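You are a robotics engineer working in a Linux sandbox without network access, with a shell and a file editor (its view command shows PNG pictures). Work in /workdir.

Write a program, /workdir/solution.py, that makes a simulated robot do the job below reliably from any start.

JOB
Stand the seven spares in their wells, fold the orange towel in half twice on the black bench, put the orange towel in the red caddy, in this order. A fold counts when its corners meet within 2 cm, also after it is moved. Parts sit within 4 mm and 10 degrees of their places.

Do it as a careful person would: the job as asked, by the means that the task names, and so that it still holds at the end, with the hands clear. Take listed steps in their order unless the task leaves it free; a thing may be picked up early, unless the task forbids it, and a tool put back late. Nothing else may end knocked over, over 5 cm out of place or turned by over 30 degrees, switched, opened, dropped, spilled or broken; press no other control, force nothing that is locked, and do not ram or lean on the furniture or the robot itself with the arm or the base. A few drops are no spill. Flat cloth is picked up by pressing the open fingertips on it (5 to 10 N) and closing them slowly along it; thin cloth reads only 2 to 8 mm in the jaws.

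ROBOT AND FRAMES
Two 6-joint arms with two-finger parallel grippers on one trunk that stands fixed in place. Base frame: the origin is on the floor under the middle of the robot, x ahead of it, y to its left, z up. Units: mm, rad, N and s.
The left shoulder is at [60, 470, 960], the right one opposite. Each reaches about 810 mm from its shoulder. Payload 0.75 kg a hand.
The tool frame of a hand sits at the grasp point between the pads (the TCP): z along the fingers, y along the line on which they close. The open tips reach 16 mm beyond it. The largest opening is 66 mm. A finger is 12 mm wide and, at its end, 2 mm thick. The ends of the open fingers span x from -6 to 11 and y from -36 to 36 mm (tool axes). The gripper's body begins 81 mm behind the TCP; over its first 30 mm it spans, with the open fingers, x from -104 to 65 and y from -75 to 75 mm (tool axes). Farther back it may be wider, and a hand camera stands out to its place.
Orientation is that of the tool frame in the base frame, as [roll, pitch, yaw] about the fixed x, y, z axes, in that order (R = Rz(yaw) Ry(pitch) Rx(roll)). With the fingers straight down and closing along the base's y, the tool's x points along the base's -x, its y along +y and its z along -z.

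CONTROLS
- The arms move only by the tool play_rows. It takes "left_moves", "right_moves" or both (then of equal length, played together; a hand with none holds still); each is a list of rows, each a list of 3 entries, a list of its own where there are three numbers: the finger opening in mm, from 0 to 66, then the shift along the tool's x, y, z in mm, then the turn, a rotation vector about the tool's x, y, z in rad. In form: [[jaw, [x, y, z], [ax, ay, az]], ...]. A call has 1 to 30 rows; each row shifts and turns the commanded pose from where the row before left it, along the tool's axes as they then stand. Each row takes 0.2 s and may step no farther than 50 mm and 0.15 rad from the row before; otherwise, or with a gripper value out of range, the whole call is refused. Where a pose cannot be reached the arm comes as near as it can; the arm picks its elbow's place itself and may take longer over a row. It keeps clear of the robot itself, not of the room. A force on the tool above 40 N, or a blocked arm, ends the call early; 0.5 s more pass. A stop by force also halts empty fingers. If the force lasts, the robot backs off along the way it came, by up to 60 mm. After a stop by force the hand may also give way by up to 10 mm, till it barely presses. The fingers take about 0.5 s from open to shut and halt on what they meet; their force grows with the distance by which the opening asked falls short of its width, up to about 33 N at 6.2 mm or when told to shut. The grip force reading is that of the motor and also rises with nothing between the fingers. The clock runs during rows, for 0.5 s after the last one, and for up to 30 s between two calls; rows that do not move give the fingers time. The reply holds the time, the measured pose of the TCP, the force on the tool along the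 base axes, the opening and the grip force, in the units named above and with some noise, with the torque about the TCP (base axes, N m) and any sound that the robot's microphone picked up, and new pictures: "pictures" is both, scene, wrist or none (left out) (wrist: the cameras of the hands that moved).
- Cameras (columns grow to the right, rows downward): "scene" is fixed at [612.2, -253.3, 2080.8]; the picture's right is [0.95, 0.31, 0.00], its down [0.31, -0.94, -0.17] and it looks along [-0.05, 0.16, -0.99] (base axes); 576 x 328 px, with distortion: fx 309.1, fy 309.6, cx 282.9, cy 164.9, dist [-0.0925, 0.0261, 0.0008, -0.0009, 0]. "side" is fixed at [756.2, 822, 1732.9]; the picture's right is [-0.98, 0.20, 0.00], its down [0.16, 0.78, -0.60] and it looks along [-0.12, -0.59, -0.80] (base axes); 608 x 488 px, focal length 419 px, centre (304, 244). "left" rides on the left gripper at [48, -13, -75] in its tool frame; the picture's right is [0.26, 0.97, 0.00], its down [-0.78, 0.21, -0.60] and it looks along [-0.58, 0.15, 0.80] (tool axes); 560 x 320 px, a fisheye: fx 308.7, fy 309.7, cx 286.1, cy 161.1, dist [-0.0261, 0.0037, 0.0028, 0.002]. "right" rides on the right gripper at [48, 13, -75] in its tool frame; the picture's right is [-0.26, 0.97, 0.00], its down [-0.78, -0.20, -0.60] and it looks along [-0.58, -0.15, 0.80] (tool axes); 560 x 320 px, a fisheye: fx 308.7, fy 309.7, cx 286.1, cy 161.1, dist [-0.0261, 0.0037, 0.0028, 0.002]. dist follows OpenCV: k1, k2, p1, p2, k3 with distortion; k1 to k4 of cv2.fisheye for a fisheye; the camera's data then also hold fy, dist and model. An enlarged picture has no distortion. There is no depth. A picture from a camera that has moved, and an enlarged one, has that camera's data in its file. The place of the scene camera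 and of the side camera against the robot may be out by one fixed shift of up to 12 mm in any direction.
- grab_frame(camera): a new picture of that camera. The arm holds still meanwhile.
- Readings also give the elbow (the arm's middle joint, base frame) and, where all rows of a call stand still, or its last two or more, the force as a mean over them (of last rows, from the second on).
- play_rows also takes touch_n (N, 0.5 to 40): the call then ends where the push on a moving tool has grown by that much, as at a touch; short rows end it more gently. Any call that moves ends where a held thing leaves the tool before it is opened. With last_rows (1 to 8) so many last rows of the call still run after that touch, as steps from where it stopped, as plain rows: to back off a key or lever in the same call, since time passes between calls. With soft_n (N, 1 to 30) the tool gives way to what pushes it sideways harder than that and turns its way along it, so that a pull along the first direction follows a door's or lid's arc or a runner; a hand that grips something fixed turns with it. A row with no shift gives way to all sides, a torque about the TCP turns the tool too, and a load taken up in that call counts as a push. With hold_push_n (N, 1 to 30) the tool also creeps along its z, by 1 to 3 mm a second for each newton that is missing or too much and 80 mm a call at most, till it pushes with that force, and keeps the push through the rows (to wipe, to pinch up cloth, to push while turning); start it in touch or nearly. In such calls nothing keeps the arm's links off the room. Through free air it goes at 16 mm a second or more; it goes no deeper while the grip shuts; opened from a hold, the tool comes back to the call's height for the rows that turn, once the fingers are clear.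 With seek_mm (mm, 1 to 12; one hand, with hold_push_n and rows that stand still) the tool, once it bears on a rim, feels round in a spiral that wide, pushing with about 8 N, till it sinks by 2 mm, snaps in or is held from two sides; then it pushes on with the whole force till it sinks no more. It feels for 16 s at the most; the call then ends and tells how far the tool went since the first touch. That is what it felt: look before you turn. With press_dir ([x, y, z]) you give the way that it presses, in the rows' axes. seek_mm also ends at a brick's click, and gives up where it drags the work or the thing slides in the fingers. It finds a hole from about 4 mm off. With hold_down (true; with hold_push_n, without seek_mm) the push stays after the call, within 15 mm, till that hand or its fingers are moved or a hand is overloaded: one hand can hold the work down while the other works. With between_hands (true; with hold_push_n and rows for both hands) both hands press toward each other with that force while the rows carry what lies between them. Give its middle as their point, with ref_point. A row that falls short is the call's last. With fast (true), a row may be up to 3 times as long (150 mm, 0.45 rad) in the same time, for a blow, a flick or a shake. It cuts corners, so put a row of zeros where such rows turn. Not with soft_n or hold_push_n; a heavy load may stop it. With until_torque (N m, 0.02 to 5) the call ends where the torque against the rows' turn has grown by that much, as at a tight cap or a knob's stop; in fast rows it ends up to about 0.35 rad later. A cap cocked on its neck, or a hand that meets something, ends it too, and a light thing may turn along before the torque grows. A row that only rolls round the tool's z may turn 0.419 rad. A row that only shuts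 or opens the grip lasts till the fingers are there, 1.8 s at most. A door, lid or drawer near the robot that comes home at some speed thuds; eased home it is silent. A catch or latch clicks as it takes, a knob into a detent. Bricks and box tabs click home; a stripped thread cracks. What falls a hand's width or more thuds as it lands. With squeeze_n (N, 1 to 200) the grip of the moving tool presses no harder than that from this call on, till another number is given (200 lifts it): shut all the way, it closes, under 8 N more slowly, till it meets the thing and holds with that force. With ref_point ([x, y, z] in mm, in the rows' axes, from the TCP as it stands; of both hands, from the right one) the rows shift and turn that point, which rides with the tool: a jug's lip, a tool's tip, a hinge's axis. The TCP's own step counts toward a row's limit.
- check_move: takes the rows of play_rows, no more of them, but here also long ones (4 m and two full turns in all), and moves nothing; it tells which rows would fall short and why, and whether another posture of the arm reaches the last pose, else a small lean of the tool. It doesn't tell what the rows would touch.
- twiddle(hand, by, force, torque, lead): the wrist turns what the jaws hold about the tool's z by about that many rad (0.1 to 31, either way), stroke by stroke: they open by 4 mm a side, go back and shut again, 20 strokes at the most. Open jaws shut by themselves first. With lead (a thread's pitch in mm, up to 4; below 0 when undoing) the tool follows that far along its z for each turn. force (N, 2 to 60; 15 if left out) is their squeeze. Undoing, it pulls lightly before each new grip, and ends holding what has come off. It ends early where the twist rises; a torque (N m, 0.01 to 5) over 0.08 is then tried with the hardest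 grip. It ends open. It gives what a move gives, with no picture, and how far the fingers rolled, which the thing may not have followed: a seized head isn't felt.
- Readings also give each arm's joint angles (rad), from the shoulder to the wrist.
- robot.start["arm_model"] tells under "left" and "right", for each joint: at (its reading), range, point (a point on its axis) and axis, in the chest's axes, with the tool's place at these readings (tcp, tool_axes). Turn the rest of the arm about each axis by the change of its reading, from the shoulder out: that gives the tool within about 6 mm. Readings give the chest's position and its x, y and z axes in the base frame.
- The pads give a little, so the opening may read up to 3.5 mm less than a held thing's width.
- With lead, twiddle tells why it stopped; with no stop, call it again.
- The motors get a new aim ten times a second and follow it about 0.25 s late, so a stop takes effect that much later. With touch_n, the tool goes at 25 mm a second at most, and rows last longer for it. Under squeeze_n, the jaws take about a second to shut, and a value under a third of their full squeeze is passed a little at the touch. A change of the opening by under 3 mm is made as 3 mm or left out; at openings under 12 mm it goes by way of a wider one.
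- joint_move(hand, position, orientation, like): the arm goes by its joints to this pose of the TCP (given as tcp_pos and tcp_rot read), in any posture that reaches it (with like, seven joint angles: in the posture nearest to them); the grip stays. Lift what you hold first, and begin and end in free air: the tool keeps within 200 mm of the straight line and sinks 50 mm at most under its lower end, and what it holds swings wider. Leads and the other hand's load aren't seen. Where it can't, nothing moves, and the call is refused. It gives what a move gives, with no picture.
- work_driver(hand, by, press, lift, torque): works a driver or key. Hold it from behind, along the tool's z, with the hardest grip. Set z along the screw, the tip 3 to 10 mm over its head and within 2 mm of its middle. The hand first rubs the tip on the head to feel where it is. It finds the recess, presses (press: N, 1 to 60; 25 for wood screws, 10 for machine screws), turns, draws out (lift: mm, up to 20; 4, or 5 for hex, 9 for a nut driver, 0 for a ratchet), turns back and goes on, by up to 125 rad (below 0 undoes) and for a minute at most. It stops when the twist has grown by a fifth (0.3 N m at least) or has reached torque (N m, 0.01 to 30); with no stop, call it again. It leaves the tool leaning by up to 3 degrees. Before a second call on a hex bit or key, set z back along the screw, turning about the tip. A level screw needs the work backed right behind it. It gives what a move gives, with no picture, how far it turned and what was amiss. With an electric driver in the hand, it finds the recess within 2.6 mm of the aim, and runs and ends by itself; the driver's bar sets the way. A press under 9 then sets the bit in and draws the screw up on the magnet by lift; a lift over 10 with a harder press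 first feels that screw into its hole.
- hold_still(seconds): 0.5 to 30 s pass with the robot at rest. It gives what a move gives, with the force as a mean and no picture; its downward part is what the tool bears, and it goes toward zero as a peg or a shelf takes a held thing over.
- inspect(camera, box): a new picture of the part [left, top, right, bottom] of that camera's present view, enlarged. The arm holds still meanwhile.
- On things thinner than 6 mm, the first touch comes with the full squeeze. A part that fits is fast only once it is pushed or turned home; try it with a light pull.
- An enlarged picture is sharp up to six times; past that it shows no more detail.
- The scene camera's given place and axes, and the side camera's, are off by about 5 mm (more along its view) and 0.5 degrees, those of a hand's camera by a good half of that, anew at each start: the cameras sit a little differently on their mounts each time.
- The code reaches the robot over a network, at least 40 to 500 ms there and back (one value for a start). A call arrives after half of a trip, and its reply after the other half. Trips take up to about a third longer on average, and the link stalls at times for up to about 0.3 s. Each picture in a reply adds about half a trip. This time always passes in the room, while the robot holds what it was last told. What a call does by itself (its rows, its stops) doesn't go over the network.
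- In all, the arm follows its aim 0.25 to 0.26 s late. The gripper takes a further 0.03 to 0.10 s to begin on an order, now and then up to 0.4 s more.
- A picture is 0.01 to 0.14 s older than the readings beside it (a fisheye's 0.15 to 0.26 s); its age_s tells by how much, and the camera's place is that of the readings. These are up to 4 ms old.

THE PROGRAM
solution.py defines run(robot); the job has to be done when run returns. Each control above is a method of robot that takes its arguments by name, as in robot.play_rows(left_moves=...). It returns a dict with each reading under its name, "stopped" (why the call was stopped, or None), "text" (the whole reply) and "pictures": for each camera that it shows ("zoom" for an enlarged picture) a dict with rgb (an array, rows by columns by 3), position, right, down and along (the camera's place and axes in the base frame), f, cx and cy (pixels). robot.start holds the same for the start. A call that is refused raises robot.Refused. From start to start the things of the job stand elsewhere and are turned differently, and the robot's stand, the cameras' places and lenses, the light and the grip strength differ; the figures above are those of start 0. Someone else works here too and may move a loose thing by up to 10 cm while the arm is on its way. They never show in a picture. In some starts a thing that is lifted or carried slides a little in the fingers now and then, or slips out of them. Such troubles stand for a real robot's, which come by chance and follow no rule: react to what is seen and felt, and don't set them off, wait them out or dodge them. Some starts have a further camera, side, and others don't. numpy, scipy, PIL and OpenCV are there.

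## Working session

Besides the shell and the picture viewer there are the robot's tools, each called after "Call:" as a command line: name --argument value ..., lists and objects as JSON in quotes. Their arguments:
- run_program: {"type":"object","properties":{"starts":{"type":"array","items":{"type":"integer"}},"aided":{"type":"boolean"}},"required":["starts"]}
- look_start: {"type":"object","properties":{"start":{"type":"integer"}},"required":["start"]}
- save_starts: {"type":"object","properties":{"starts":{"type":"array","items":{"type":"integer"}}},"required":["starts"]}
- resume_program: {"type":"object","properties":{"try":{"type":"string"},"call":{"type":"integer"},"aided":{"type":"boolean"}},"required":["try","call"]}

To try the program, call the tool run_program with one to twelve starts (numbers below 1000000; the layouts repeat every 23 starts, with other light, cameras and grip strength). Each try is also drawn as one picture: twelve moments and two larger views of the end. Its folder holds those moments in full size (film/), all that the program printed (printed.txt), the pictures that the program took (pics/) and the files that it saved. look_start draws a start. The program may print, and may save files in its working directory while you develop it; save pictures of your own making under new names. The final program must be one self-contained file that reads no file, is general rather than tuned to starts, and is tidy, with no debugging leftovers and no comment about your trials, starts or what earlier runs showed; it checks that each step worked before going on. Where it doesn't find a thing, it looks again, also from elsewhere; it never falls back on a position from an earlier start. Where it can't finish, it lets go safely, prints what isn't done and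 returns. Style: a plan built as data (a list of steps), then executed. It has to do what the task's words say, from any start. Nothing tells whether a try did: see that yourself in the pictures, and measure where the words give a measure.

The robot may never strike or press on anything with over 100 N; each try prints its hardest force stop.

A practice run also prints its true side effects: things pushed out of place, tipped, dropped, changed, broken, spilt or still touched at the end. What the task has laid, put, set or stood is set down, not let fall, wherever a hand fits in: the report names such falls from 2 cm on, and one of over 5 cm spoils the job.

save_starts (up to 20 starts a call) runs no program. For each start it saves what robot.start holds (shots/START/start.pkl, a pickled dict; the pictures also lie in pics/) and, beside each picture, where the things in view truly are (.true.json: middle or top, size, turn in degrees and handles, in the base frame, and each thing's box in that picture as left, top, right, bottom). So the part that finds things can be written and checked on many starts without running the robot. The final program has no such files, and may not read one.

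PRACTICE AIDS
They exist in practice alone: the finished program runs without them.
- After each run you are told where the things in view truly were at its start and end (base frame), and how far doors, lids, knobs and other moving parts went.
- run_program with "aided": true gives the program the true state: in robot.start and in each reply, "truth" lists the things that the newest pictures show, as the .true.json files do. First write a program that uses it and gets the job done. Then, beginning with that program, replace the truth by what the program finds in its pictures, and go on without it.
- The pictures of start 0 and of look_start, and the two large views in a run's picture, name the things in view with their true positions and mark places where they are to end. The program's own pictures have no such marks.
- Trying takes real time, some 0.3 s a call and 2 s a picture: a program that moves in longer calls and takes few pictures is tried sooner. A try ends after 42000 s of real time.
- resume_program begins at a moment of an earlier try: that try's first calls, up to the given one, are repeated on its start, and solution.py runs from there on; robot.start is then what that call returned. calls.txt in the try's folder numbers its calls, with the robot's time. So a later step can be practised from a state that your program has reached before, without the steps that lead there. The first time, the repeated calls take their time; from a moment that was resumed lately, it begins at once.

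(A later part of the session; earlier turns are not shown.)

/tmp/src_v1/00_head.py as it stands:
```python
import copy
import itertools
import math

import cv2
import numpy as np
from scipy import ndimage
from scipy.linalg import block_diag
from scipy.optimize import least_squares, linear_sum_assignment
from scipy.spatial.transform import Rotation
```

```bash
cd /workdir && cat src/00_head.py src/10_geometry.py src/38_cloth.py src/95_plan.py
```

```text
"""Stands seven spares in their wells, folds the towel in half twice and puts it in the caddy.

The steps are listed in PLAN, at the end of this file. Units are mm, rad and N, in the robot's base frame.
"""
import collections
import contextlib
import copy
import functools
import itertools
import math
import re

import cv2
import numpy as np
from scipy import ndimage
from scipy.linalg import block_diag
from scipy.optimize import linear_sum_assignment
from scipy.spatial.transform import Rotation

# ---------------------------------------------------------------- geometry

UP = np.array([0.0, 0.0, 1.0])


def turn(vector):
    """Rotation matrix of a rotation vector."""
    return cv2.Rodrigues(np.asarray(vector, float))[0]


def turn_of(matrix):
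    """Rotation vector of a rotation matrix."""
    return Rotation.from_matrix(matrix).as_rotvec()


def about_z(angle):
    c, s = math.cos(angle), math.sin(angle)
    return np.array([[c, -s, 0.0], [s, c, 0.0], [0.0, 0.0, 1.0]])


def unit(v):
    v = np.asarray(v, float)
    return v / (np.linalg.norm(v, axis=-1, keepdims=True) + 1e-12)


def length(v):
    return float(np.linalg.norm(v))


def wrap(angle, period=2 * math.pi):
    return (angle + period / 2) % period - period / 2


def heading(v):
    return math.atan2(v[1], v[0])


def level(angle):
    """Horizontal unit vector with this heading."""
    return np.array([math.cos(angle), math.sin(angle), 0.0])


def at_height(point, z):
    return np.array([point[0], point[1], z], float)


class Pose:
    """A rigid transform: position p in mm and rotation matrix R."""

    def __init__(self, p=(0, 0, 0), R=None):
        self.p = np.array(p, float)
        self.R = np.eye(3) if R is None else np.array(R, float)

    def __mul__(self, other):
        return Pose(self.R @ other.p + self.p, self.R @ other.R)

    def __call__(self, points):
        return np.asarray(points, float) @ self.R.T + self.p

    def inverse(self):
        return Pose(-self.R.T @ self.p, self.R.T)

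    def shifted(self, by):
        return Pose(self.p + by, self.R)

    def nudged(self, six):
        """Shifted by six[:3] and turned about its own origin by six[3:], in the outer axes."""
        return Pose(self.p + six[:3], turn(six[3:]) @ self.R)

    def minus(self, other):
        """The nudge that takes the other pose to this one."""
        return np.concatenate([self.p - other.p, turn_of(self.R @ other.R.T)])

    def toward(self, other, part):
        return self.nudged(other.minus(self) * part)


class View:
    """A picture with its lens and the pose of its camera."""

    def __init__(self, picture):
        self.rgb = np.ascontiguousarray(picture["rgb"])
        axes = np.column_stack([picture["right"], picture["down"], picture["along"]])
        self.pose = Pose(picture["position"], Rotation.from_matrix(axes).as_matrix())
        self.focal = np.array([picture["f"], picture.get("fy", picture["f"])], float)
        self.centre = np.array([picture["cx"], picture["cy"]], float) - 0.5
        self.model = picture.get("model")
        self.dist = np.array(picture.get("dist", np.zeros(5)), float)
        self.size = np.array(self.rgb.shape[1::-1])
        self.known = {}

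    def lens(self, local):
        """Pixels of points given in the camera's axes."""
        x, y, z = np.moveaxis(np.asarray(local, float), -1, 0)
        k = self.dist
        if self.model == "fisheye":
            r = np.hypot(x, y) + 1e-9
            angle = np.arctan2(r, z)
            a2 = np.minimum(angle, 1.6) ** 2
            scale = angle * (1 + a2 * (k[0] + a2 * (k[1] + a2 * (k[2] + a2 * k[3])))) / r
            u, v = x * scale, y * scale
        else:
            z = np.maximum(z, 1e-3)
            u, v = x / z, y / z
            if self.model:
                r2 = np.minimum(u * u + v * v, 4.0)
                scale = 1 + r2 * (k[0] + r2 * (k[1] + r2 * k[4]))
                u, v = (u * scale + 2 * k[2] * u * v + k[3] * (r2 + 2 * u * u),
                        v * scale + k[2] * (r2 + 2 * v * v) + 2 * k[3] * u * v)
        return np.stack([u, v], -1) * self.focal + self.centre

    def pixels(self, points):
        return self.lens((np.asarray(points, float) - self.pose.p) @ self.pose.R)

    def rays(self, pixels):
        flat = ((np.asarray(pixels, float) - self.centre) / self.focal).reshape(-1, 1, 2)
        if self.model == "fisheye":
            flat = cv2.fisheye.undistortPoints(flat, np.eye(3), self.dist[:4])
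        elif self.model:
            flat = cv2.undistortPoints(flat, np.eye(3), self.dist)
        local = np.column_stack([flat.reshape(-1, 2), np.ones(len(flat))])
        return unit(local @ self.pose.R.T).reshape(np.shape(pixels)[:-1] + (3,))

    def on_plane(self, pixels, z):
        """Where the rays through these pixels meet the level plane at height z."""
        rays = self.rays(pixels)
        return self.pose.p + rays * ((z - self.pose.p[2]) / rays[..., 2:])

    def holds(self, pixels, margin=0):
        return np.all((pixels >= margin) & (pixels <= self.size - 1 - margin), axis=-1)


def per_view(function):
    """Keeps with a picture what the function makes of it."""
    @functools.wraps(function)
    def remembered(view, *arguments):
        key = (function.__name__, *arguments)
        if key not in view.known:
            view.known[key] = function(view, *arguments)
        return view.known[key]
    return remembered


def stitched(views):
    """One picture out of several enlarged ones from a camera that stands still."""
    whole = copy.copy(views[0])
    whole.focal = np.mean([view.focal for view in views], axis=0)
    corners = np.array([(corner - view.centre) / view.focal for view in views for corner in (0, view.size - 1)])
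    whole.centre = -corners.min(axis=0) * whole.focal
    whole.size = np.ceil(np.ptp(corners, axis=0) * whole.focal).astype(int)
    total = np.zeros((*whole.size[::-1], 4), np.float32)
    for view in views:
        scale = whole.focal / view.focal
        weight = np.outer(*[np.minimum(np.arange(n), np.arange(n)[::-1]) for n in view.size[::-1]]) ** 2.0
        layer = np.dstack([view.rgb * weight[..., None], weight]).astype(np.float32)
        total += cv2.warpAffine(layer, np.column_stack([np.diag(scale), whole.centre - scale * view.centre]),
                                tuple(whole.size.tolist()))
    covered = total[..., 3:] > 0
    whole.rgb = np.where(covered, total[..., :3] / np.maximum(total[..., 3:], 1e-9), 0).round().astype(np.uint8)
    whole.hidden = cv2.dilate((~covered).astype(np.uint8), np.ones((13, 13)))
    return whole


def sample(image, pixels):
    """Bilinear samples of an image at a 2-D array of pixels."""
    pixels = np.asarray(pixels, np.float32)
    return cv2.remap(image, pixels[..., 0], pixels[..., 1], cv2.INTER_LINEAR, borderMode=cv2.BORDER_REPLICATE)


# ---------------------------------------------------------------- the bench and the towel in pictures

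BENCH_SIZE = np.array([680.0, 1180.0])
CLOTH = 4.0  # what a layer adds to the height


class Plan:
    """A level grid of points, to see a picture as if from straight above."""

    def __init__(self, frame, half, step):
        self.frame, self.step, self.low = frame, step, -np.array(half, float)
        x, y = np.meshgrid(*[np.arange(-h, h + step / 2, step) for h in half])
        self.points = frame(np.dstack([x, y, 0 * x]))

    def of(self, view, image):
        pixels = view.pixels(self.points)
        return (sample(image, pixels).T * in_sight(view, pixels, 1).T).T

    def place(self, cells):
        cells = np.reshape(cells, (-1, 2))
        return self.frame(np.column_stack([cells * self.step + self.low, np.zeros(len(cells))]))

    def at(self, image, points):
        return sample(image, (self.frame.inverse()(points)[None, :, :2] - self.low) / self.step)[0]

    def disc(self, radius):
        size = 2 * int(radius / self.step) + 1
        return cv2.getStructuringElement(cv2.MORPH_ELLIPSE, (size, size))


class Outline:
    """Four corners, counterclockwise from the near right one; the long sides are the near and the far one."""

    def __init__(self, corners):
        self.corners = np.array(corners, float)
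        self.middle = self.corners.mean(axis=0)
        a, b, c, d = self.corners
        self.along = unit(c + d - a - b)
        self.across = np.cross(self.along, UP)
        self.length = float((c + d - a - b) @ self.along / 2)
        self.widths = np.array([b - a, c - d]) @ self.across

    @classmethod
    def rectangle(cls, frame, size):
        return cls(frame(np.column_stack([-CORNER_SIGNS * size / 2, np.zeros(4)])))

    @classmethod
    def around(cls, points, away):
        """The least rectangle round the points, with its near side opposite to the direction away."""
        middle, sides, angle = cv2.minAreaRect(points[:, :2].astype(np.float32))
        across = level(math.radians(angle + 90 * (sides[0] > sides[1])))
        frame = Pose(at_height(middle, points[0, 2]), about_z(heading(across * np.sign(across @ away))))
        return cls.rectangle(frame, sorted(sides))

    def sides(self):
        return zip(self.corners, np.roll(self.corners, -1, axis=0))

    def depth(self, points):
        """How far inside the points lie; negative outside."""
        inward = np.cross(UP, unit(np.roll(self.corners, -1, axis=0) - self.corners))
        return np.min(np.asarray(points) @ inward.T - np.sum(self.corners * inward, axis=1), axis=-1)


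def largest_blob(mask):
    _, labels, stats, _ = cv2.connectedComponentsWithStats(mask.astype(np.uint8), connectivity=4)
    return labels == 1 + (np.argmax(stats[1:, cv2.CC_STAT_AREA]) if len(stats) > 1 else 0)


@per_view
def exposure(view):
    """The picture's red and green, as parts of the most that it shows of each."""
    return view.rgb[..., :2] / np.maximum(np.percentile(view.rgb[::3, ::3, :2], 99.8, axis=(0, 1)), 210).astype(np.float32)


@per_view
def orangeness(view):
    """How much of each pixel is the towel's orange, which glare makes a pale yellow, from 0 to 1."""
    r, g, b = np.moveaxis(balanced(view) + 0.12, -1, 0)
    hue, glaring = (g - b) / np.maximum(r - b, 1e-3), exposure(view) > 0.92
    return (ramp((g - b) / g * (1 + 0.6 * glaring.all(axis=2)), 0.06, 0.2) * ramp(hue, 0.22, 0.34)
            * np.maximum(ramp(hue, 0.9, 0.75), glaring[..., 0]))


@per_view
def clothness(view):
    """How much of each pixel is the towel, be it orange, or white by a stripe or by glare."""
    return np.maximum(orangeness(view), ramp(exposure(view).min(axis=2), 0.78, 0.9))


def spot_bench(view, caddy, stand):
    """The bench's top: the rectangle of its size, with the caddy on it, whose sides lie best on edges off the robot's stand."""
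    light = np.log(view.rgb.astype(np.float32) + 20)
    plain = cv2.erode((redness(view.rgb) < 0.5).astype(np.float32), np.ones((3, 3)), borderValue=0)
    best = (-np.inf, None)
    for angle in np.radians(np.arange(-20, 20.1, 0.5)):
        plan = Plan(caddy * Pose(R=about_z(angle)), BENCH_SIZE - CADDY_HALF, 5.0)
        picture, usable = plan.of(view, light), cv2.erode(plan.of(view, plain), np.ones((3, 3))) > 0.9
        steps = np.minimum(np.abs(np.gradient(picture, axis=(0, 1))).max(axis=3), 0.07) * usable * (stand.depth(plan.points) < 0)
        width, depth = (BENCH_SIZE / plan.step).astype(int)
        ends, sides = np.cumsum(steps[0] - steps[1], axis=1), np.cumsum(steps[1] - steps[0], axis=0)
        ends, sides = ends[:, width:] - ends[:, :-width], sides[depth:] - sides[:-depth]
        score = ends[depth:] + ends[:-depth] + ndimage.maximum_filter1d(sides, 13)[:, width:] + sides[:, :-width]
        corner = np.unravel_index(np.argmax(score), score.shape)[::-1]
        middle = plan.place(corner + BENCH_SIZE / 2 / plan.step)[0]
        best = max(best, (score.max(), Pose(middle, plan.frame.R)), key=lambda b: b[0])
    return Outline.rectangle(best[1], BENCH_SIZE)


def cloth_side(view, start, end, thickness, reach):
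    """The towel's border near the line from start to end, with the cloth to its left: its two ends, or None."""
    along, middle = unit(end - start), (start + end) / 2
    outward = np.cross(along, UP)
    height = thickness if (view.pose.p - middle) @ outward < 0 else min(thickness / 3, 5)
    plan = Plan(Pose(middle + UP * height, about_z(heading(outward))), (reach + 4, length(end - start) / 2), 0.5)
    sums = np.cumsum(cv2.blur(plan.of(view, 2 * clothness(view) - 1), (1, 5))[::4], axis=1)
    step = (2 * sums[:, 8:-8] - sums[:, :-16] - sums[:, 16:]) / 16
    clear = step.max(axis=1) >= np.clip(np.percentile(step.max(axis=1), 65), 0.53, 0.62)
    stations, offsets = np.linspace(0, 1, len(step))[clear], np.argmax(step, axis=1)[clear] * 0.5 - reach
    if clear.mean() < 0.25:
        return None
    line = np.array([0, np.median(offsets)])
    for width in (8, 4, 2, 2):
        line = np.polyfit(stations, offsets, 1, w=1 / (1 + ((offsets - np.polyval(line, stations)) / width) ** 2))
    return start + outward * line[1], end + outward * line.sum()


def crossing(first, second):
    (a, b), (c, d) = first, second
    return a + (b - a) * np.cross(c - a, d - c)[2] / np.cross(b - a, d - c)[2]


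def spot_towel(view, bench):
    """The outline of the towel, open or folded, in an overview; None if there is none."""
    plan = Plan(Pose(bench.middle + 5 * UP, about_z(heading(bench.across))), BENCH_SIZE / 2 + 60, 2.0)
    bright, on_bench = balanced(view)[..., 0] > 1.15, bench.depth(plan.points) > -20
    orange, cloth = (cv2.medianBlur((plan.of(view, image * bright) * on_bench > 0.5).astype(np.uint8), 5)
                     for image in (orangeness(view), clothness(view)))
    solid = cv2.morphologyEx(cloth & cv2.dilate(orange, plan.disc(24)), cv2.MORPH_CLOSE, plan.disc(16))
    body = largest_blob(cv2.morphologyEx(solid, cv2.MORPH_OPEN, plan.disc(40)))
    if not body.any() or not solid[body].all():
        return None
    rough = Outline.around(plan.place(np.argwhere(body)[:, ::-1]) - 5 * UP, bench.across + 0.3 * bench.along)
    outline = rough
    for reach in (45, 12):
        sides = [(a + 10 * unit(b - a), b - 10 * unit(b - a)) for a, b in outline.sides()]
        sides = [cloth_side(view, *side, 4e5 / (rough.length * rough.widths[0]), reach) or side for side in sides]
        outline = Outline([crossing(sides[i - 1], sides[i]) for i in range(4)])
    inside, cloth = outline.depth(plan.points) * view.holds(view.pixels(plan.points), 4), largest_blob(solid & cloth | body)
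    outline.misfit = float(np.sum(cloth & (inside < -6)) + np.sum(~cloth & (inside > 6))) * plan.step ** 2
    outline.spots = plan.points[cloth] - 5 * UP
    return outline


def border_and_stripe(view, corner, inward, aside, thickness):
    """How far inward from a corner of the outline the cloth begins, and how far the top layer's first stripe lies."""
    depths = np.arange(-30, 120, 0.5)
    grid = corner + depths[:, None] * inward + np.arange(14, 38, 2)[:, None, None] * aside
    orange = np.median(sample(orangeness(view), view.pixels(grid + UP * 0.6 * thickness)), axis=0)
    pale = np.median(sample(view.rgb[..., 2], view.pixels(grid + UP * 1.2 * thickness)), axis=0)
    border = depths[np.argmin(np.cumsum(orange - 0.5)[depths < 30])]
    band = -ndimage.gaussian_filter1d(pale, 18, order=2) * (np.abs(depths - border - 65) < 35)
    return float(border), float(depths[np.argmax(band)])


def roughness(view, towel, points):
    """How much the shading tells of wrinkles round these points of the open towel."""
    plan = Plan(Pose(towel.middle + 4 * UP, about_z(heading(towel.across))), (150, 225), 2.0)
    plain = cv2.erode((plan.of(view, orangeness(view)) > 0.9).astype(np.float32), plan.disc(6))
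    light = plan.of(view, np.log(view.rgb[..., :2].mean(axis=2, dtype=np.float32) + 10))
    fine, broad = (cv2.GaussianBlur(light * plain, (0, 0), blur) / (cv2.GaussianBlur(plain, (0, 0), blur) + 1e-6)
                   for blur in (2, 7))
    shade = cv2.GaussianBlur(np.abs(fine - broad) * plain, (0, 0), 3)
    return plan.at(cv2.GaussianBlur(cv2.dilate(shade, plan.disc(24)), (0, 0), 4), points) / np.percentile(shade, 99.5)


# ---------------------------------------------------------------- the plan

TRIES = 10
Step = collections.namedtuple("Step", "what action arguments", defaults=[()])

PLAN = [
    Step("find the red caddy", find_caddy),
    Step("find the bench and the towel", find_bench),
    Step("calibrate the arms by the caddy", calibrate_arms),
    *[Step(f"stand the {name} in its well", seat_spare, (name,)) for name in SPARES],
    Step("check that all spares stand in their wells", check_seats),
    Step("fold the towel in half along its length", fold_along),
    Step("fold the towel in half across", fold_across),
    Step("square the towel's corners", square_corners, (10, 10, 11)),
    Step("put the towel in the caddy", stow_towel),
    Step("square the towel's corners in the caddy", square_corners, (14.7, 14.7)),
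    Step("check that the spares still stand in their wells", check_spares_stayed),
]


def free_hands(work):
    """Puts down what is held, opens the hands and lifts them clear."""
    holding = [arm for arm in work.arms if arm.least_width]
    if holding and work.held:
        lay_aside(work)
    elif holding:
        lower_towel(work, holding)
    work.held = None
    for arm in work.arms:
        if arm.jaw < arm.width + 3:
            work.rig.grip([arm], min(max(arm.width + 2 * FINGER_GAP, 30), OPEN), 2)
    for arm in work.arms:
        rise(work, arm)


def carry_out(work, step):
    """Does a step; after a mishap, frees the hands and tries it again."""
    for work.attempt in range(TRIES):
        try:
            if work.attempt:
                free_hands(work)
            return step.action(work, *step.arguments)
        except (Mishap, ValueError, cv2.error, work.rig.robot.Refused) as mishap:
            note("MISHAP", step.what, mishap)
            print(f"While trying to {step.what}: {mishap}")
    raise Unfinished(f"it went wrong {TRIES} times")


def run(robot):
    work = Workplace(robot)
    for index, step in enumerate(PLAN):
        try:
            carry_out(work, step)
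        except Unfinished as reason:
            with contextlib.suppress(Unfinished, Mishap, robot.Refused):
                free_hands(work)
                work.rig.park(*work.rig.arms)
            print(f"Stopped: {reason}. Not done: {'; '.join(step.what for step in PLAN[index:])}.")
            return
    print("The job is done.")
```

```bash
cd /workdir && cat src/50_kinematics.py src/70_rig.py
```

```text
# ---------------------------------------------------------------- arm kinematics

class Linkage:
    """The geometry of one arm: waist, shoulder, elbow and a three-axis wrist."""

    def __init__(self, model, chest):
        joints = [i for i, (low, high) in enumerate(model["range"]) if high > low]
        undo, points, axes = Pose(chest), [], []
        for i in joints:
            point, axis = np.array(model["point"][i]), unit(model["axis"][i])
            points.append(undo(point))
            axes.append(np.round(undo.R @ axis))
            back = turn(-axis * model["at"][i])
            undo = undo * Pose(point - back @ point, back)
        self.points = np.array(points)
        self.signs, self.axes = np.sum(axes, axis=1), np.abs(axes)
        self.limits = np.sort(np.array(model["range"])[joints] * self.signs[:, None])
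        self.tcp = undo(model["tcp"])
        self.shoulder = self.points[1]
        self.upper = self.points[2] - self.points[1]
        self.fore = length(self.points[4] - self.points[2])
        self.hand = length(self.tcp - self.points[4])
        self.span = length(self.upper) + self.fore

    def chain(self, q):
        """The tool's pose, and each joint's place and axis, at these joint angles."""
        pose, points, axes = Pose(), [], []
        for point, axis, angle in zip(self.points, self.axes, q):
            points.append(pose(point))
            axes.append(pose.R @ axis)
            R = turn(axis * angle)
            pose = pose * Pose(point - R @ point, R)
        return pose * Pose(self.tcp), np.array(points), np.array(axes)

    def forward(self, q):
        return self.chain(q)[0]

    def jacobian(self, q, point=None):
        pose, points, axes = self.chain(q)
        return np.vstack([np.cross(axes, (pose.p if point is None else point) - points).T, axes.T])

    def inverse(self, pose):
        """Joint angles for a tool pose, with the elbow up and the wrist bent downward."""
        wrist = pose.p - self.hand * pose.R[:, 2] - self.shoulder
        upper, slant = length(self.upper), math.atan2(self.upper[0], self.upper[2])
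        far = float(np.clip(length(wrist), 60.0, self.span - 2))
        bend = math.acos((far ** 2 - upper ** 2 - self.fore ** 2) / (2 * upper * self.fore))
        lift = math.atan2(self.fore * math.sin(bend), upper + self.fore * math.cos(bend))
        waist, elbow = heading(wrist), bend + slant
        shoulder = math.atan2(length(wrist[:2]), wrist[2]) - lift - slant
        W = (about_z(waist) @ turn([0, shoulder + elbow, 0])).T @ pose.R
        return np.array([waist, shoulder, elbow, math.atan2(W[1, 2], W[0, 2]),
                         math.acos(np.clip(W[2, 2], -1, 1)), math.atan2(W[2, 1], -W[2, 0])])

    def ease(self, pose):
        """How far the pose is from the limits of the arm, in rad; negative where it can't be held well."""
        q = self.inverse(pose)
        stretch = (self.span - 8 - length(pose.p - self.hand * pose.R[:, 2] - self.shoulder)) / 100
        return float(min(np.min(q - self.limits[:, 0]) - 0.12, np.min(self.limits[:, 1] - q) - 0.12,
                         q[4] - 0.2, 1.9 - abs(q[3]), stretch))


# ---------------------------------------------------------------- moving and looking

HANDS = ("left", "right")
OPEN = 66.0
FINGERS_DOWN = np.diag([-1.0, 1.0, -1.0])


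class Unfinished(Exception):
    """A step can't be completed."""


class Mishap(Exception):
    """A move went otherwise than planned; the step may be tried again after a new look."""


def hand_axes(facing, lean=(0.0, 0.0, 0.0)):
    """Fingers down with the camera looking along the heading facing, then leaned so that the tips swing along lean."""
    return turn(np.cross(lean, UP)) @ about_z(facing) @ FINGERS_DOWN


class Arm:
    """One arm's state. Poses are true ones, save aim, which is the pose last commanded."""

    def __init__(self, name, link, survey):
        self.name, self.link, self.survey = name, link, survey
        self.jaw, self.aim, self.trim = OPEN, None, np.zeros(6)
        self.least_width = None  # the opening under which what it holds is lost
        self.sag = np.array([0.011, 0.055, 0.009])
        self.doubt = np.diag([0, 0, 0, 0, 0, 0, 0.003, 0.015, 0.002]) ** 2

    def read(self, reply):
        self.read_pose = Pose(reply[self.name + "_tcp_pos"],
                              Rotation.from_euler("xyz", reply[self.name + "_tcp_rot"]).as_matrix())
        self.q = self.link.inverse(self.read_pose)
        self.width = reply[self.name + "_width"]
        self.force = np.array(reply.get(self.name + "_mean force", reply[self.name + "_contact_force"]))

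    @property
    def offsets(self):
        return self.survey["joints", self.name]

    @property
    def pose(self):
        return self.link.forward(self.q + self.offsets).shifted(self.survey["base", self.name])

    def joints_for(self, pose):
        """What the joints read when the tool truly stands at this pose."""
        return self.link.inverse(pose.shifted(-self.survey["base", self.name])) - self.offsets

    def loads(self, q):
        """How far each of the sag's terms lets the joints hang below their command."""
        loads = np.zeros((6, 3))
        loads[1, :2] = 1.0, length((self.link.chain(q)[1][4] - self.link.shoulder)[:2]) / 1000 - 0.4
        loads[2, 2] = math.sin(q[1] + q[2])
        return loads

    def stiction(self, q):
        """By how much each joint trails its command, in rad; the shoulder's friction grows with its load."""
        return np.array([4, max(11 + 30 * self.loads(q)[1, 1], 6), 5, 1.5, 1.5, 3.5]) / 1000

    def droop(self, q):
        return self.loads(q) @ self.sag

    def command(self, pose):
        q = self.joints_for(pose)
        return q - self.droop(q)

    @property
    def goal(self):
        """The true pose that the present command asks for."""
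        q = self.link.inverse(self.aim) - self.trim
        return self.link.forward(q + self.droop(q) + self.offsets).shifted(self.survey["base", self.name])

    def row(self, q, jaw):
        """The row that takes the command to these joint angles and this opening; None keeps either as it is."""
        step = np.zeros(6) if q is None else (self.aim.inverse() * self.link.forward(q)).minus(Pose())
        step /= max(1, length(step[:3]) / 49, length(step[3:]) / 0.145)
        self.aim = self.aim * Pose().nudged(step)
        if jaw is not None:
            self.jaw, self.least_width = float(np.clip(jaw, 0, OPEN)), None
        return [self.jaw, np.round(step[:3], 4).tolist(), np.round(step[3:], 6).tolist()]

    def forget_aim(self):
        """Guesses the command from the readings, after the robot has changed it by itself."""
        self.aim, self.trim = self.link.forward(self.q - self.droop(self.q)), np.zeros(6)
        self.doubt = block_diag(np.diag([12, 12, 12, 0.025, 0.025, 0.025]) ** 2, self.doubt[6:, 6:])

    def forget_depth(self, way):
        """Guesses from the readings how far the robot has moved the command along this way in order to press."""
        self.aim = self.aim.shifted(way * ((self.pose.p - self.goal.p) @ way))
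        self.doubt[:3, :3] += np.outer(way, way) * 8 ** 2 + np.eye(3)

    def learn_aim(self):
        """With the hand at rest in free air, corrects the command and the sag by the readings."""
        q = self.link.inverse(self.aim) - self.trim
        jacobian = self.link.jacobian(q)
        slope = np.column_stack([np.eye(6), jacobian @ self.loads(q)])
        noise = jacobian * (0.004 + 0.5 * (self.stiction(q) - np.abs(self.trim)))
        gain = self.doubt @ slope.T @ np.linalg.inv(slope @ self.doubt @ slope.T + noise @ noise.T)
        step = gain @ jacobian @ (self.q - q - self.droop(q))
        self.aim, self.sag = self.aim.nudged(step[:6]), self.sag + step[6:]
        self.doubt = self.doubt - gain @ slope @ self.doubt

    def bearing_down(self, force):
        """The options under which the hand keeps pushing straight down."""
        return {"hold_push_n": force, "press_dir": (-self.aim.R[2]).tolist()}

    def ease(self, *poses):
        return min(self.link.ease(pose) for pose in poses)

    def radius(self, points):
        return np.linalg.norm((np.asarray(points) - self.link.shoulder)[..., :2], axis=-1)

    def outward(self, point):
        return unit(at_height(np.asarray(point) - self.link.shoulder, 0))

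    def polar(self, pose):
        """A pose as bearing, radius and height round the waist, with the hand's lean and spin against that bearing."""
        away = pose.p - self.link.shoulder
        R = about_z(-heading(away)) @ pose.R
        axis = np.cross(-UP, R[:, 2])
        swing = unit(axis) * math.atan2(length(axis), -R[2, 2])
        return np.array([heading(away), length(away[:2]), pose.p[2], swing[0], swing[1],
                         heading(-(turn(-swing) @ R)[:, 0])])

    def from_polar(self, polar):
        bearing, radius, z, swing_x, swing_y, spin = polar
        return Pose(at_height(self.link.shoulder + radius * level(bearing), z),
                    about_z(bearing) @ turn([swing_x, swing_y, 0]) @ about_z(spin) @ FINGERS_DOWN)

    def line_to(self, *stops):
        poses = [self.goal, *stops]

        def path(s):
            leg = min(int(s * len(stops)), len(stops) - 1)
            return poses[leg].toward(poses[leg + 1], s * len(stops) - leg)
        return path

    def swing_to(self, *stops):
        polars = np.array([self.polar(pose) for pose in (self.goal, *stops)])
        return lambda s: self.from_polar([np.interp(s * len(stops), range(len(polars)), part) for part in polars.T])

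    def raised(self, pose, by):
        """The pose lifted, and drawn in as far as the arm's reach asks."""
        pose = pose.shifted(UP * by)
        wrist = pose.p - self.link.hand * pose.R[:, 2] - self.link.shoulder
        excess = length(wrist[:2]) - math.sqrt((self.link.span - 10) ** 2 - wrist[2] ** 2)
        return pose.shifted(-max(excess, 0) * unit(at_height(wrist, 0)))

    def rest_pose(self):
        """Folded over the robot's own stand, out of the overhead camera's way."""
        return self.from_polar([-math.copysign(1.45, self.link.shoulder[1]), 230, self.link.shoulder[2] + 70, 0, 0, 0])


class Rig:
    """The robot's controls, in calibrated terms."""

    def __init__(self, robot):
        self.robot, start = robot, robot.start
        links = {hand: Linkage(start["arm_model"][hand], start["chest position"]) for hand in HANDS}
        self.survey = Survey(links)
        self.arms = [Arm(hand, links[hand], self.survey) for hand in HANDS]
        self.lenses = {name: View(picture) for name, picture in start["pictures"].items()}
        self.read(start)
        for arm in self.arms:
            arm.forget_aim()
            arm.mount = arm.read_pose.inverse() * self.lenses[arm.name].pose

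    def read(self, reply):
        self.reply = reply
        for arm in self.arms:
            arm.read(reply)

    def play(self, commands, jaws=None, **options):
        """Plays lists of joint commands, one list per arm, with a list of openings for all."""
        first, count = 0, len(next(iter(commands.values())))
        jaws = [None] * count if jaws is None else jaws
        while first < count:
            part = slice(first, first + 30)
            moves = {arm.name + "_moves": list(map(arm.row, joints[part], jaws[part])) for arm, joints in commands.items()}
            self.read(self.robot.play_rows(**moves, **options))
            stopped = self.reply["stopped"]
            if "hold_push_n" not in options and any(length(arm.goal.p - arm.pose.p) > 50 for arm in commands):
                stopped = stopped or "the arm did not follow"
            if stopped:
                note("STOPPED", stopped[:90], [arm.width for arm in commands])
            for arm in commands:
                if stopped or "out of reach" in self.reply["text"]:
                    arm.forget_aim()
                elif "hold_push_n" in options:
                    arm.forget_depth(arm.aim.R @ options.get("press_dir", UP))
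            for arm in commands:
                if arm.least_width and arm.width < arm.least_width:
                    arm.least_width = None
                    raise Mishap(f"the {arm.name} hand lost its hold")
            if stopped and "held thing" not in stopped:
                raise Mishap(stopped)
            first += int(re.search(r"row (\d+)", stopped + " row 30")[1]) if stopped else 30

    def follow(self, paths, speed=200.0, rest=1, touching=False, **options):
        """Moves arms together along paths, each a function from 0..1 to true poses, easing in and out."""
        marks = np.linspace(0, 1, 41)
        cost = np.full(40, 1e-6)
        for path in paths.values():
            poses = [path(s) for s in marks]
            steps = np.array([b.minus(a) for a, b in zip(poses, poses[1:])])
            cost = np.maximum.reduce([cost, np.linalg.norm(steps[:, :3], axis=1) / (0.2 * speed),
                                      np.linalg.norm(steps[:, 3:], axis=1) / min(0.125, speed / 1000)])
        total = np.append(0, np.cumsum(cost))
        count = int(math.ceil(total[-1])) + 2
        pace = np.minimum(1, np.minimum(np.arange(count) + 1, count - np.arange(count)) / 3)
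        stations = np.interp(np.cumsum(pace) / pace.sum() * total[-1], total, marks)
        commands = {}
        for arm, path in paths.items():
            before, commands[arm] = arm.command(path(0)), []
            for s in stations:
                q = arm.command(path(s))
                slack = arm.stiction(q)
                arm.trim, before = np.clip(arm.trim + 300 * slack * (q - before), -slack, slack), q
                commands[arm].append(q + arm.trim)
            commands[arm] += commands[arm][-1:] * rest
        self.play(commands, **options)
        if not touching:
            for arm in paths:
                arm.learn_aim()

    def line(self, arm, pose, speed=120.0, **options):
        self.follow({arm: arm.line_to(pose)}, speed, **options)

    def lines(self, routes, speed=90.0, **options):
        self.follow({arm: arm.line_to(*poses) for arm, poses in routes.items()}, speed, **options)

    def swing(self, arm, pose, speed=210.0, **options):
        self.follow({arm: arm.swing_to(pose)}, speed, **options)

    def settle(self, goals, within=1.5, tries=4):
        """Corrects the commands till each arm stands at its goal."""
        for _ in range(tries):
            errors = {arm: goal.minus(arm.pose) for arm, goal in goals.items()}
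            paths = {arm: arm.line_to(arm.goal.nudged(0.8 * error)) for arm, error in errors.items()
                     if length(error * [1, 1, 0.5, 40, 40, 40]) > within}
            if not paths:
                return
            self.follow(paths, 60.0)

    def grip(self, arms, jaw, rows=3, **options):
        self.play({arm: [None] * rows for arm in arms}, [jaw] * rows, **options)

    def press(self, arm, force, rows):
        """Lets the hand creep straight down till it pushes with this force."""
        self.play({arm: [None] * rows}, **arm.bearing_down(force))

    def park(self, *arms):
        """Draws arms up and in, then round to their rest."""
        paths = {}
        for arm in arms:
            rest = arm.rest_pose()
            if length(arm.pose.p - rest.p) > 40:
                paths[arm] = arm.swing_to(arm.from_polar([arm.polar(arm.goal)[0], *arm.polar(rest)[1:]]), rest)
        if paths:
            self.follow(paths, 210.0, rest=0)

    def calibrated(self, view, arm):
        """Gives a picture its camera's true pose and, for a hand's camera, the fingers' shade."""
        view.source = (arm.name, arm.q, arm.mount) if arm else ("scene", None, self.lenses["scene"].pose)
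        self.survey.refresh(view)
        if arm:
            view.hidden = finger_shade(view, arm.pose.inverse() * view.pose, arm.width, 2.5)
        return view

    def look(self, arm=None):
        """A new picture from an arm's camera, or from the overhead one."""
        name = arm.name if arm else "scene"
        reply = self.robot.grab_frame(camera=name)
        return self.with_pose(View(reply["pictures"][name]), arm)

    def with_pose(self, view, arm):
        if arm:
            arm.q = arm.link.inverse(view.pose * arm.mount.inverse())
        return self.calibrated(view, arm)

    def enlarged(self, middle, half, arm=None):
        name = arm.name if arm else "scene"
        size = self.lenses[name].size
        middle = np.clip(middle, 0, size)
        box = np.concatenate([np.maximum(middle - half, 0), np.minimum(middle + half, size)])
        reply = self.robot.inspect(camera=name, box=[int(round(v)) for v in box])
        return self.with_pose(View(reply["pictures"]["zoom"]), arm)

    def lens(self, arm=None):
        """A camera's whole view from where it now stands, to reckon with; its picture is an old one."""
        return self.calibrated(copy.copy(self.lenses[arm.name if arm else "scene"]), arm)

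    def zoom(self, points, arm=None, margin=15.0):
        """An enlarged picture that takes in these points."""
        wide = self.lens(arm)
        pixels = wide.pixels(np.atleast_2d(points))
        pad = margin * wide.focal[0] / length(np.mean(np.atleast_2d(points), axis=0) - wide.pose.p)
        half = np.maximum(np.ptp(pixels, axis=0) / 2 + pad, wide.size / 12)
        return self.enlarged((pixels.min(axis=0) + pixels.max(axis=0)) / 2, half, arm)

    def overview(self, points):
        """A sharp overhead picture of these points, stitched from enlarged tiles."""
        wide = self.lens()
        pixels = np.clip(wide.pixels(points), 0, wide.size)
        half, rim = wide.size / [12, 8.6], 5
        counts = np.ceil((np.ptp(pixels, axis=0) + 1) / (2 * (half - rim)))
        low = (pixels.min(axis=0) + pixels.max(axis=0)) / 2 - counts * (half - rim)
        tiles = np.unique((pixels - low) // (2 * (half - rim)), axis=0)
        return stitched([self.enlarged(low + (2 * tile + 1) * (half - rim), half) for tile in tiles])
```

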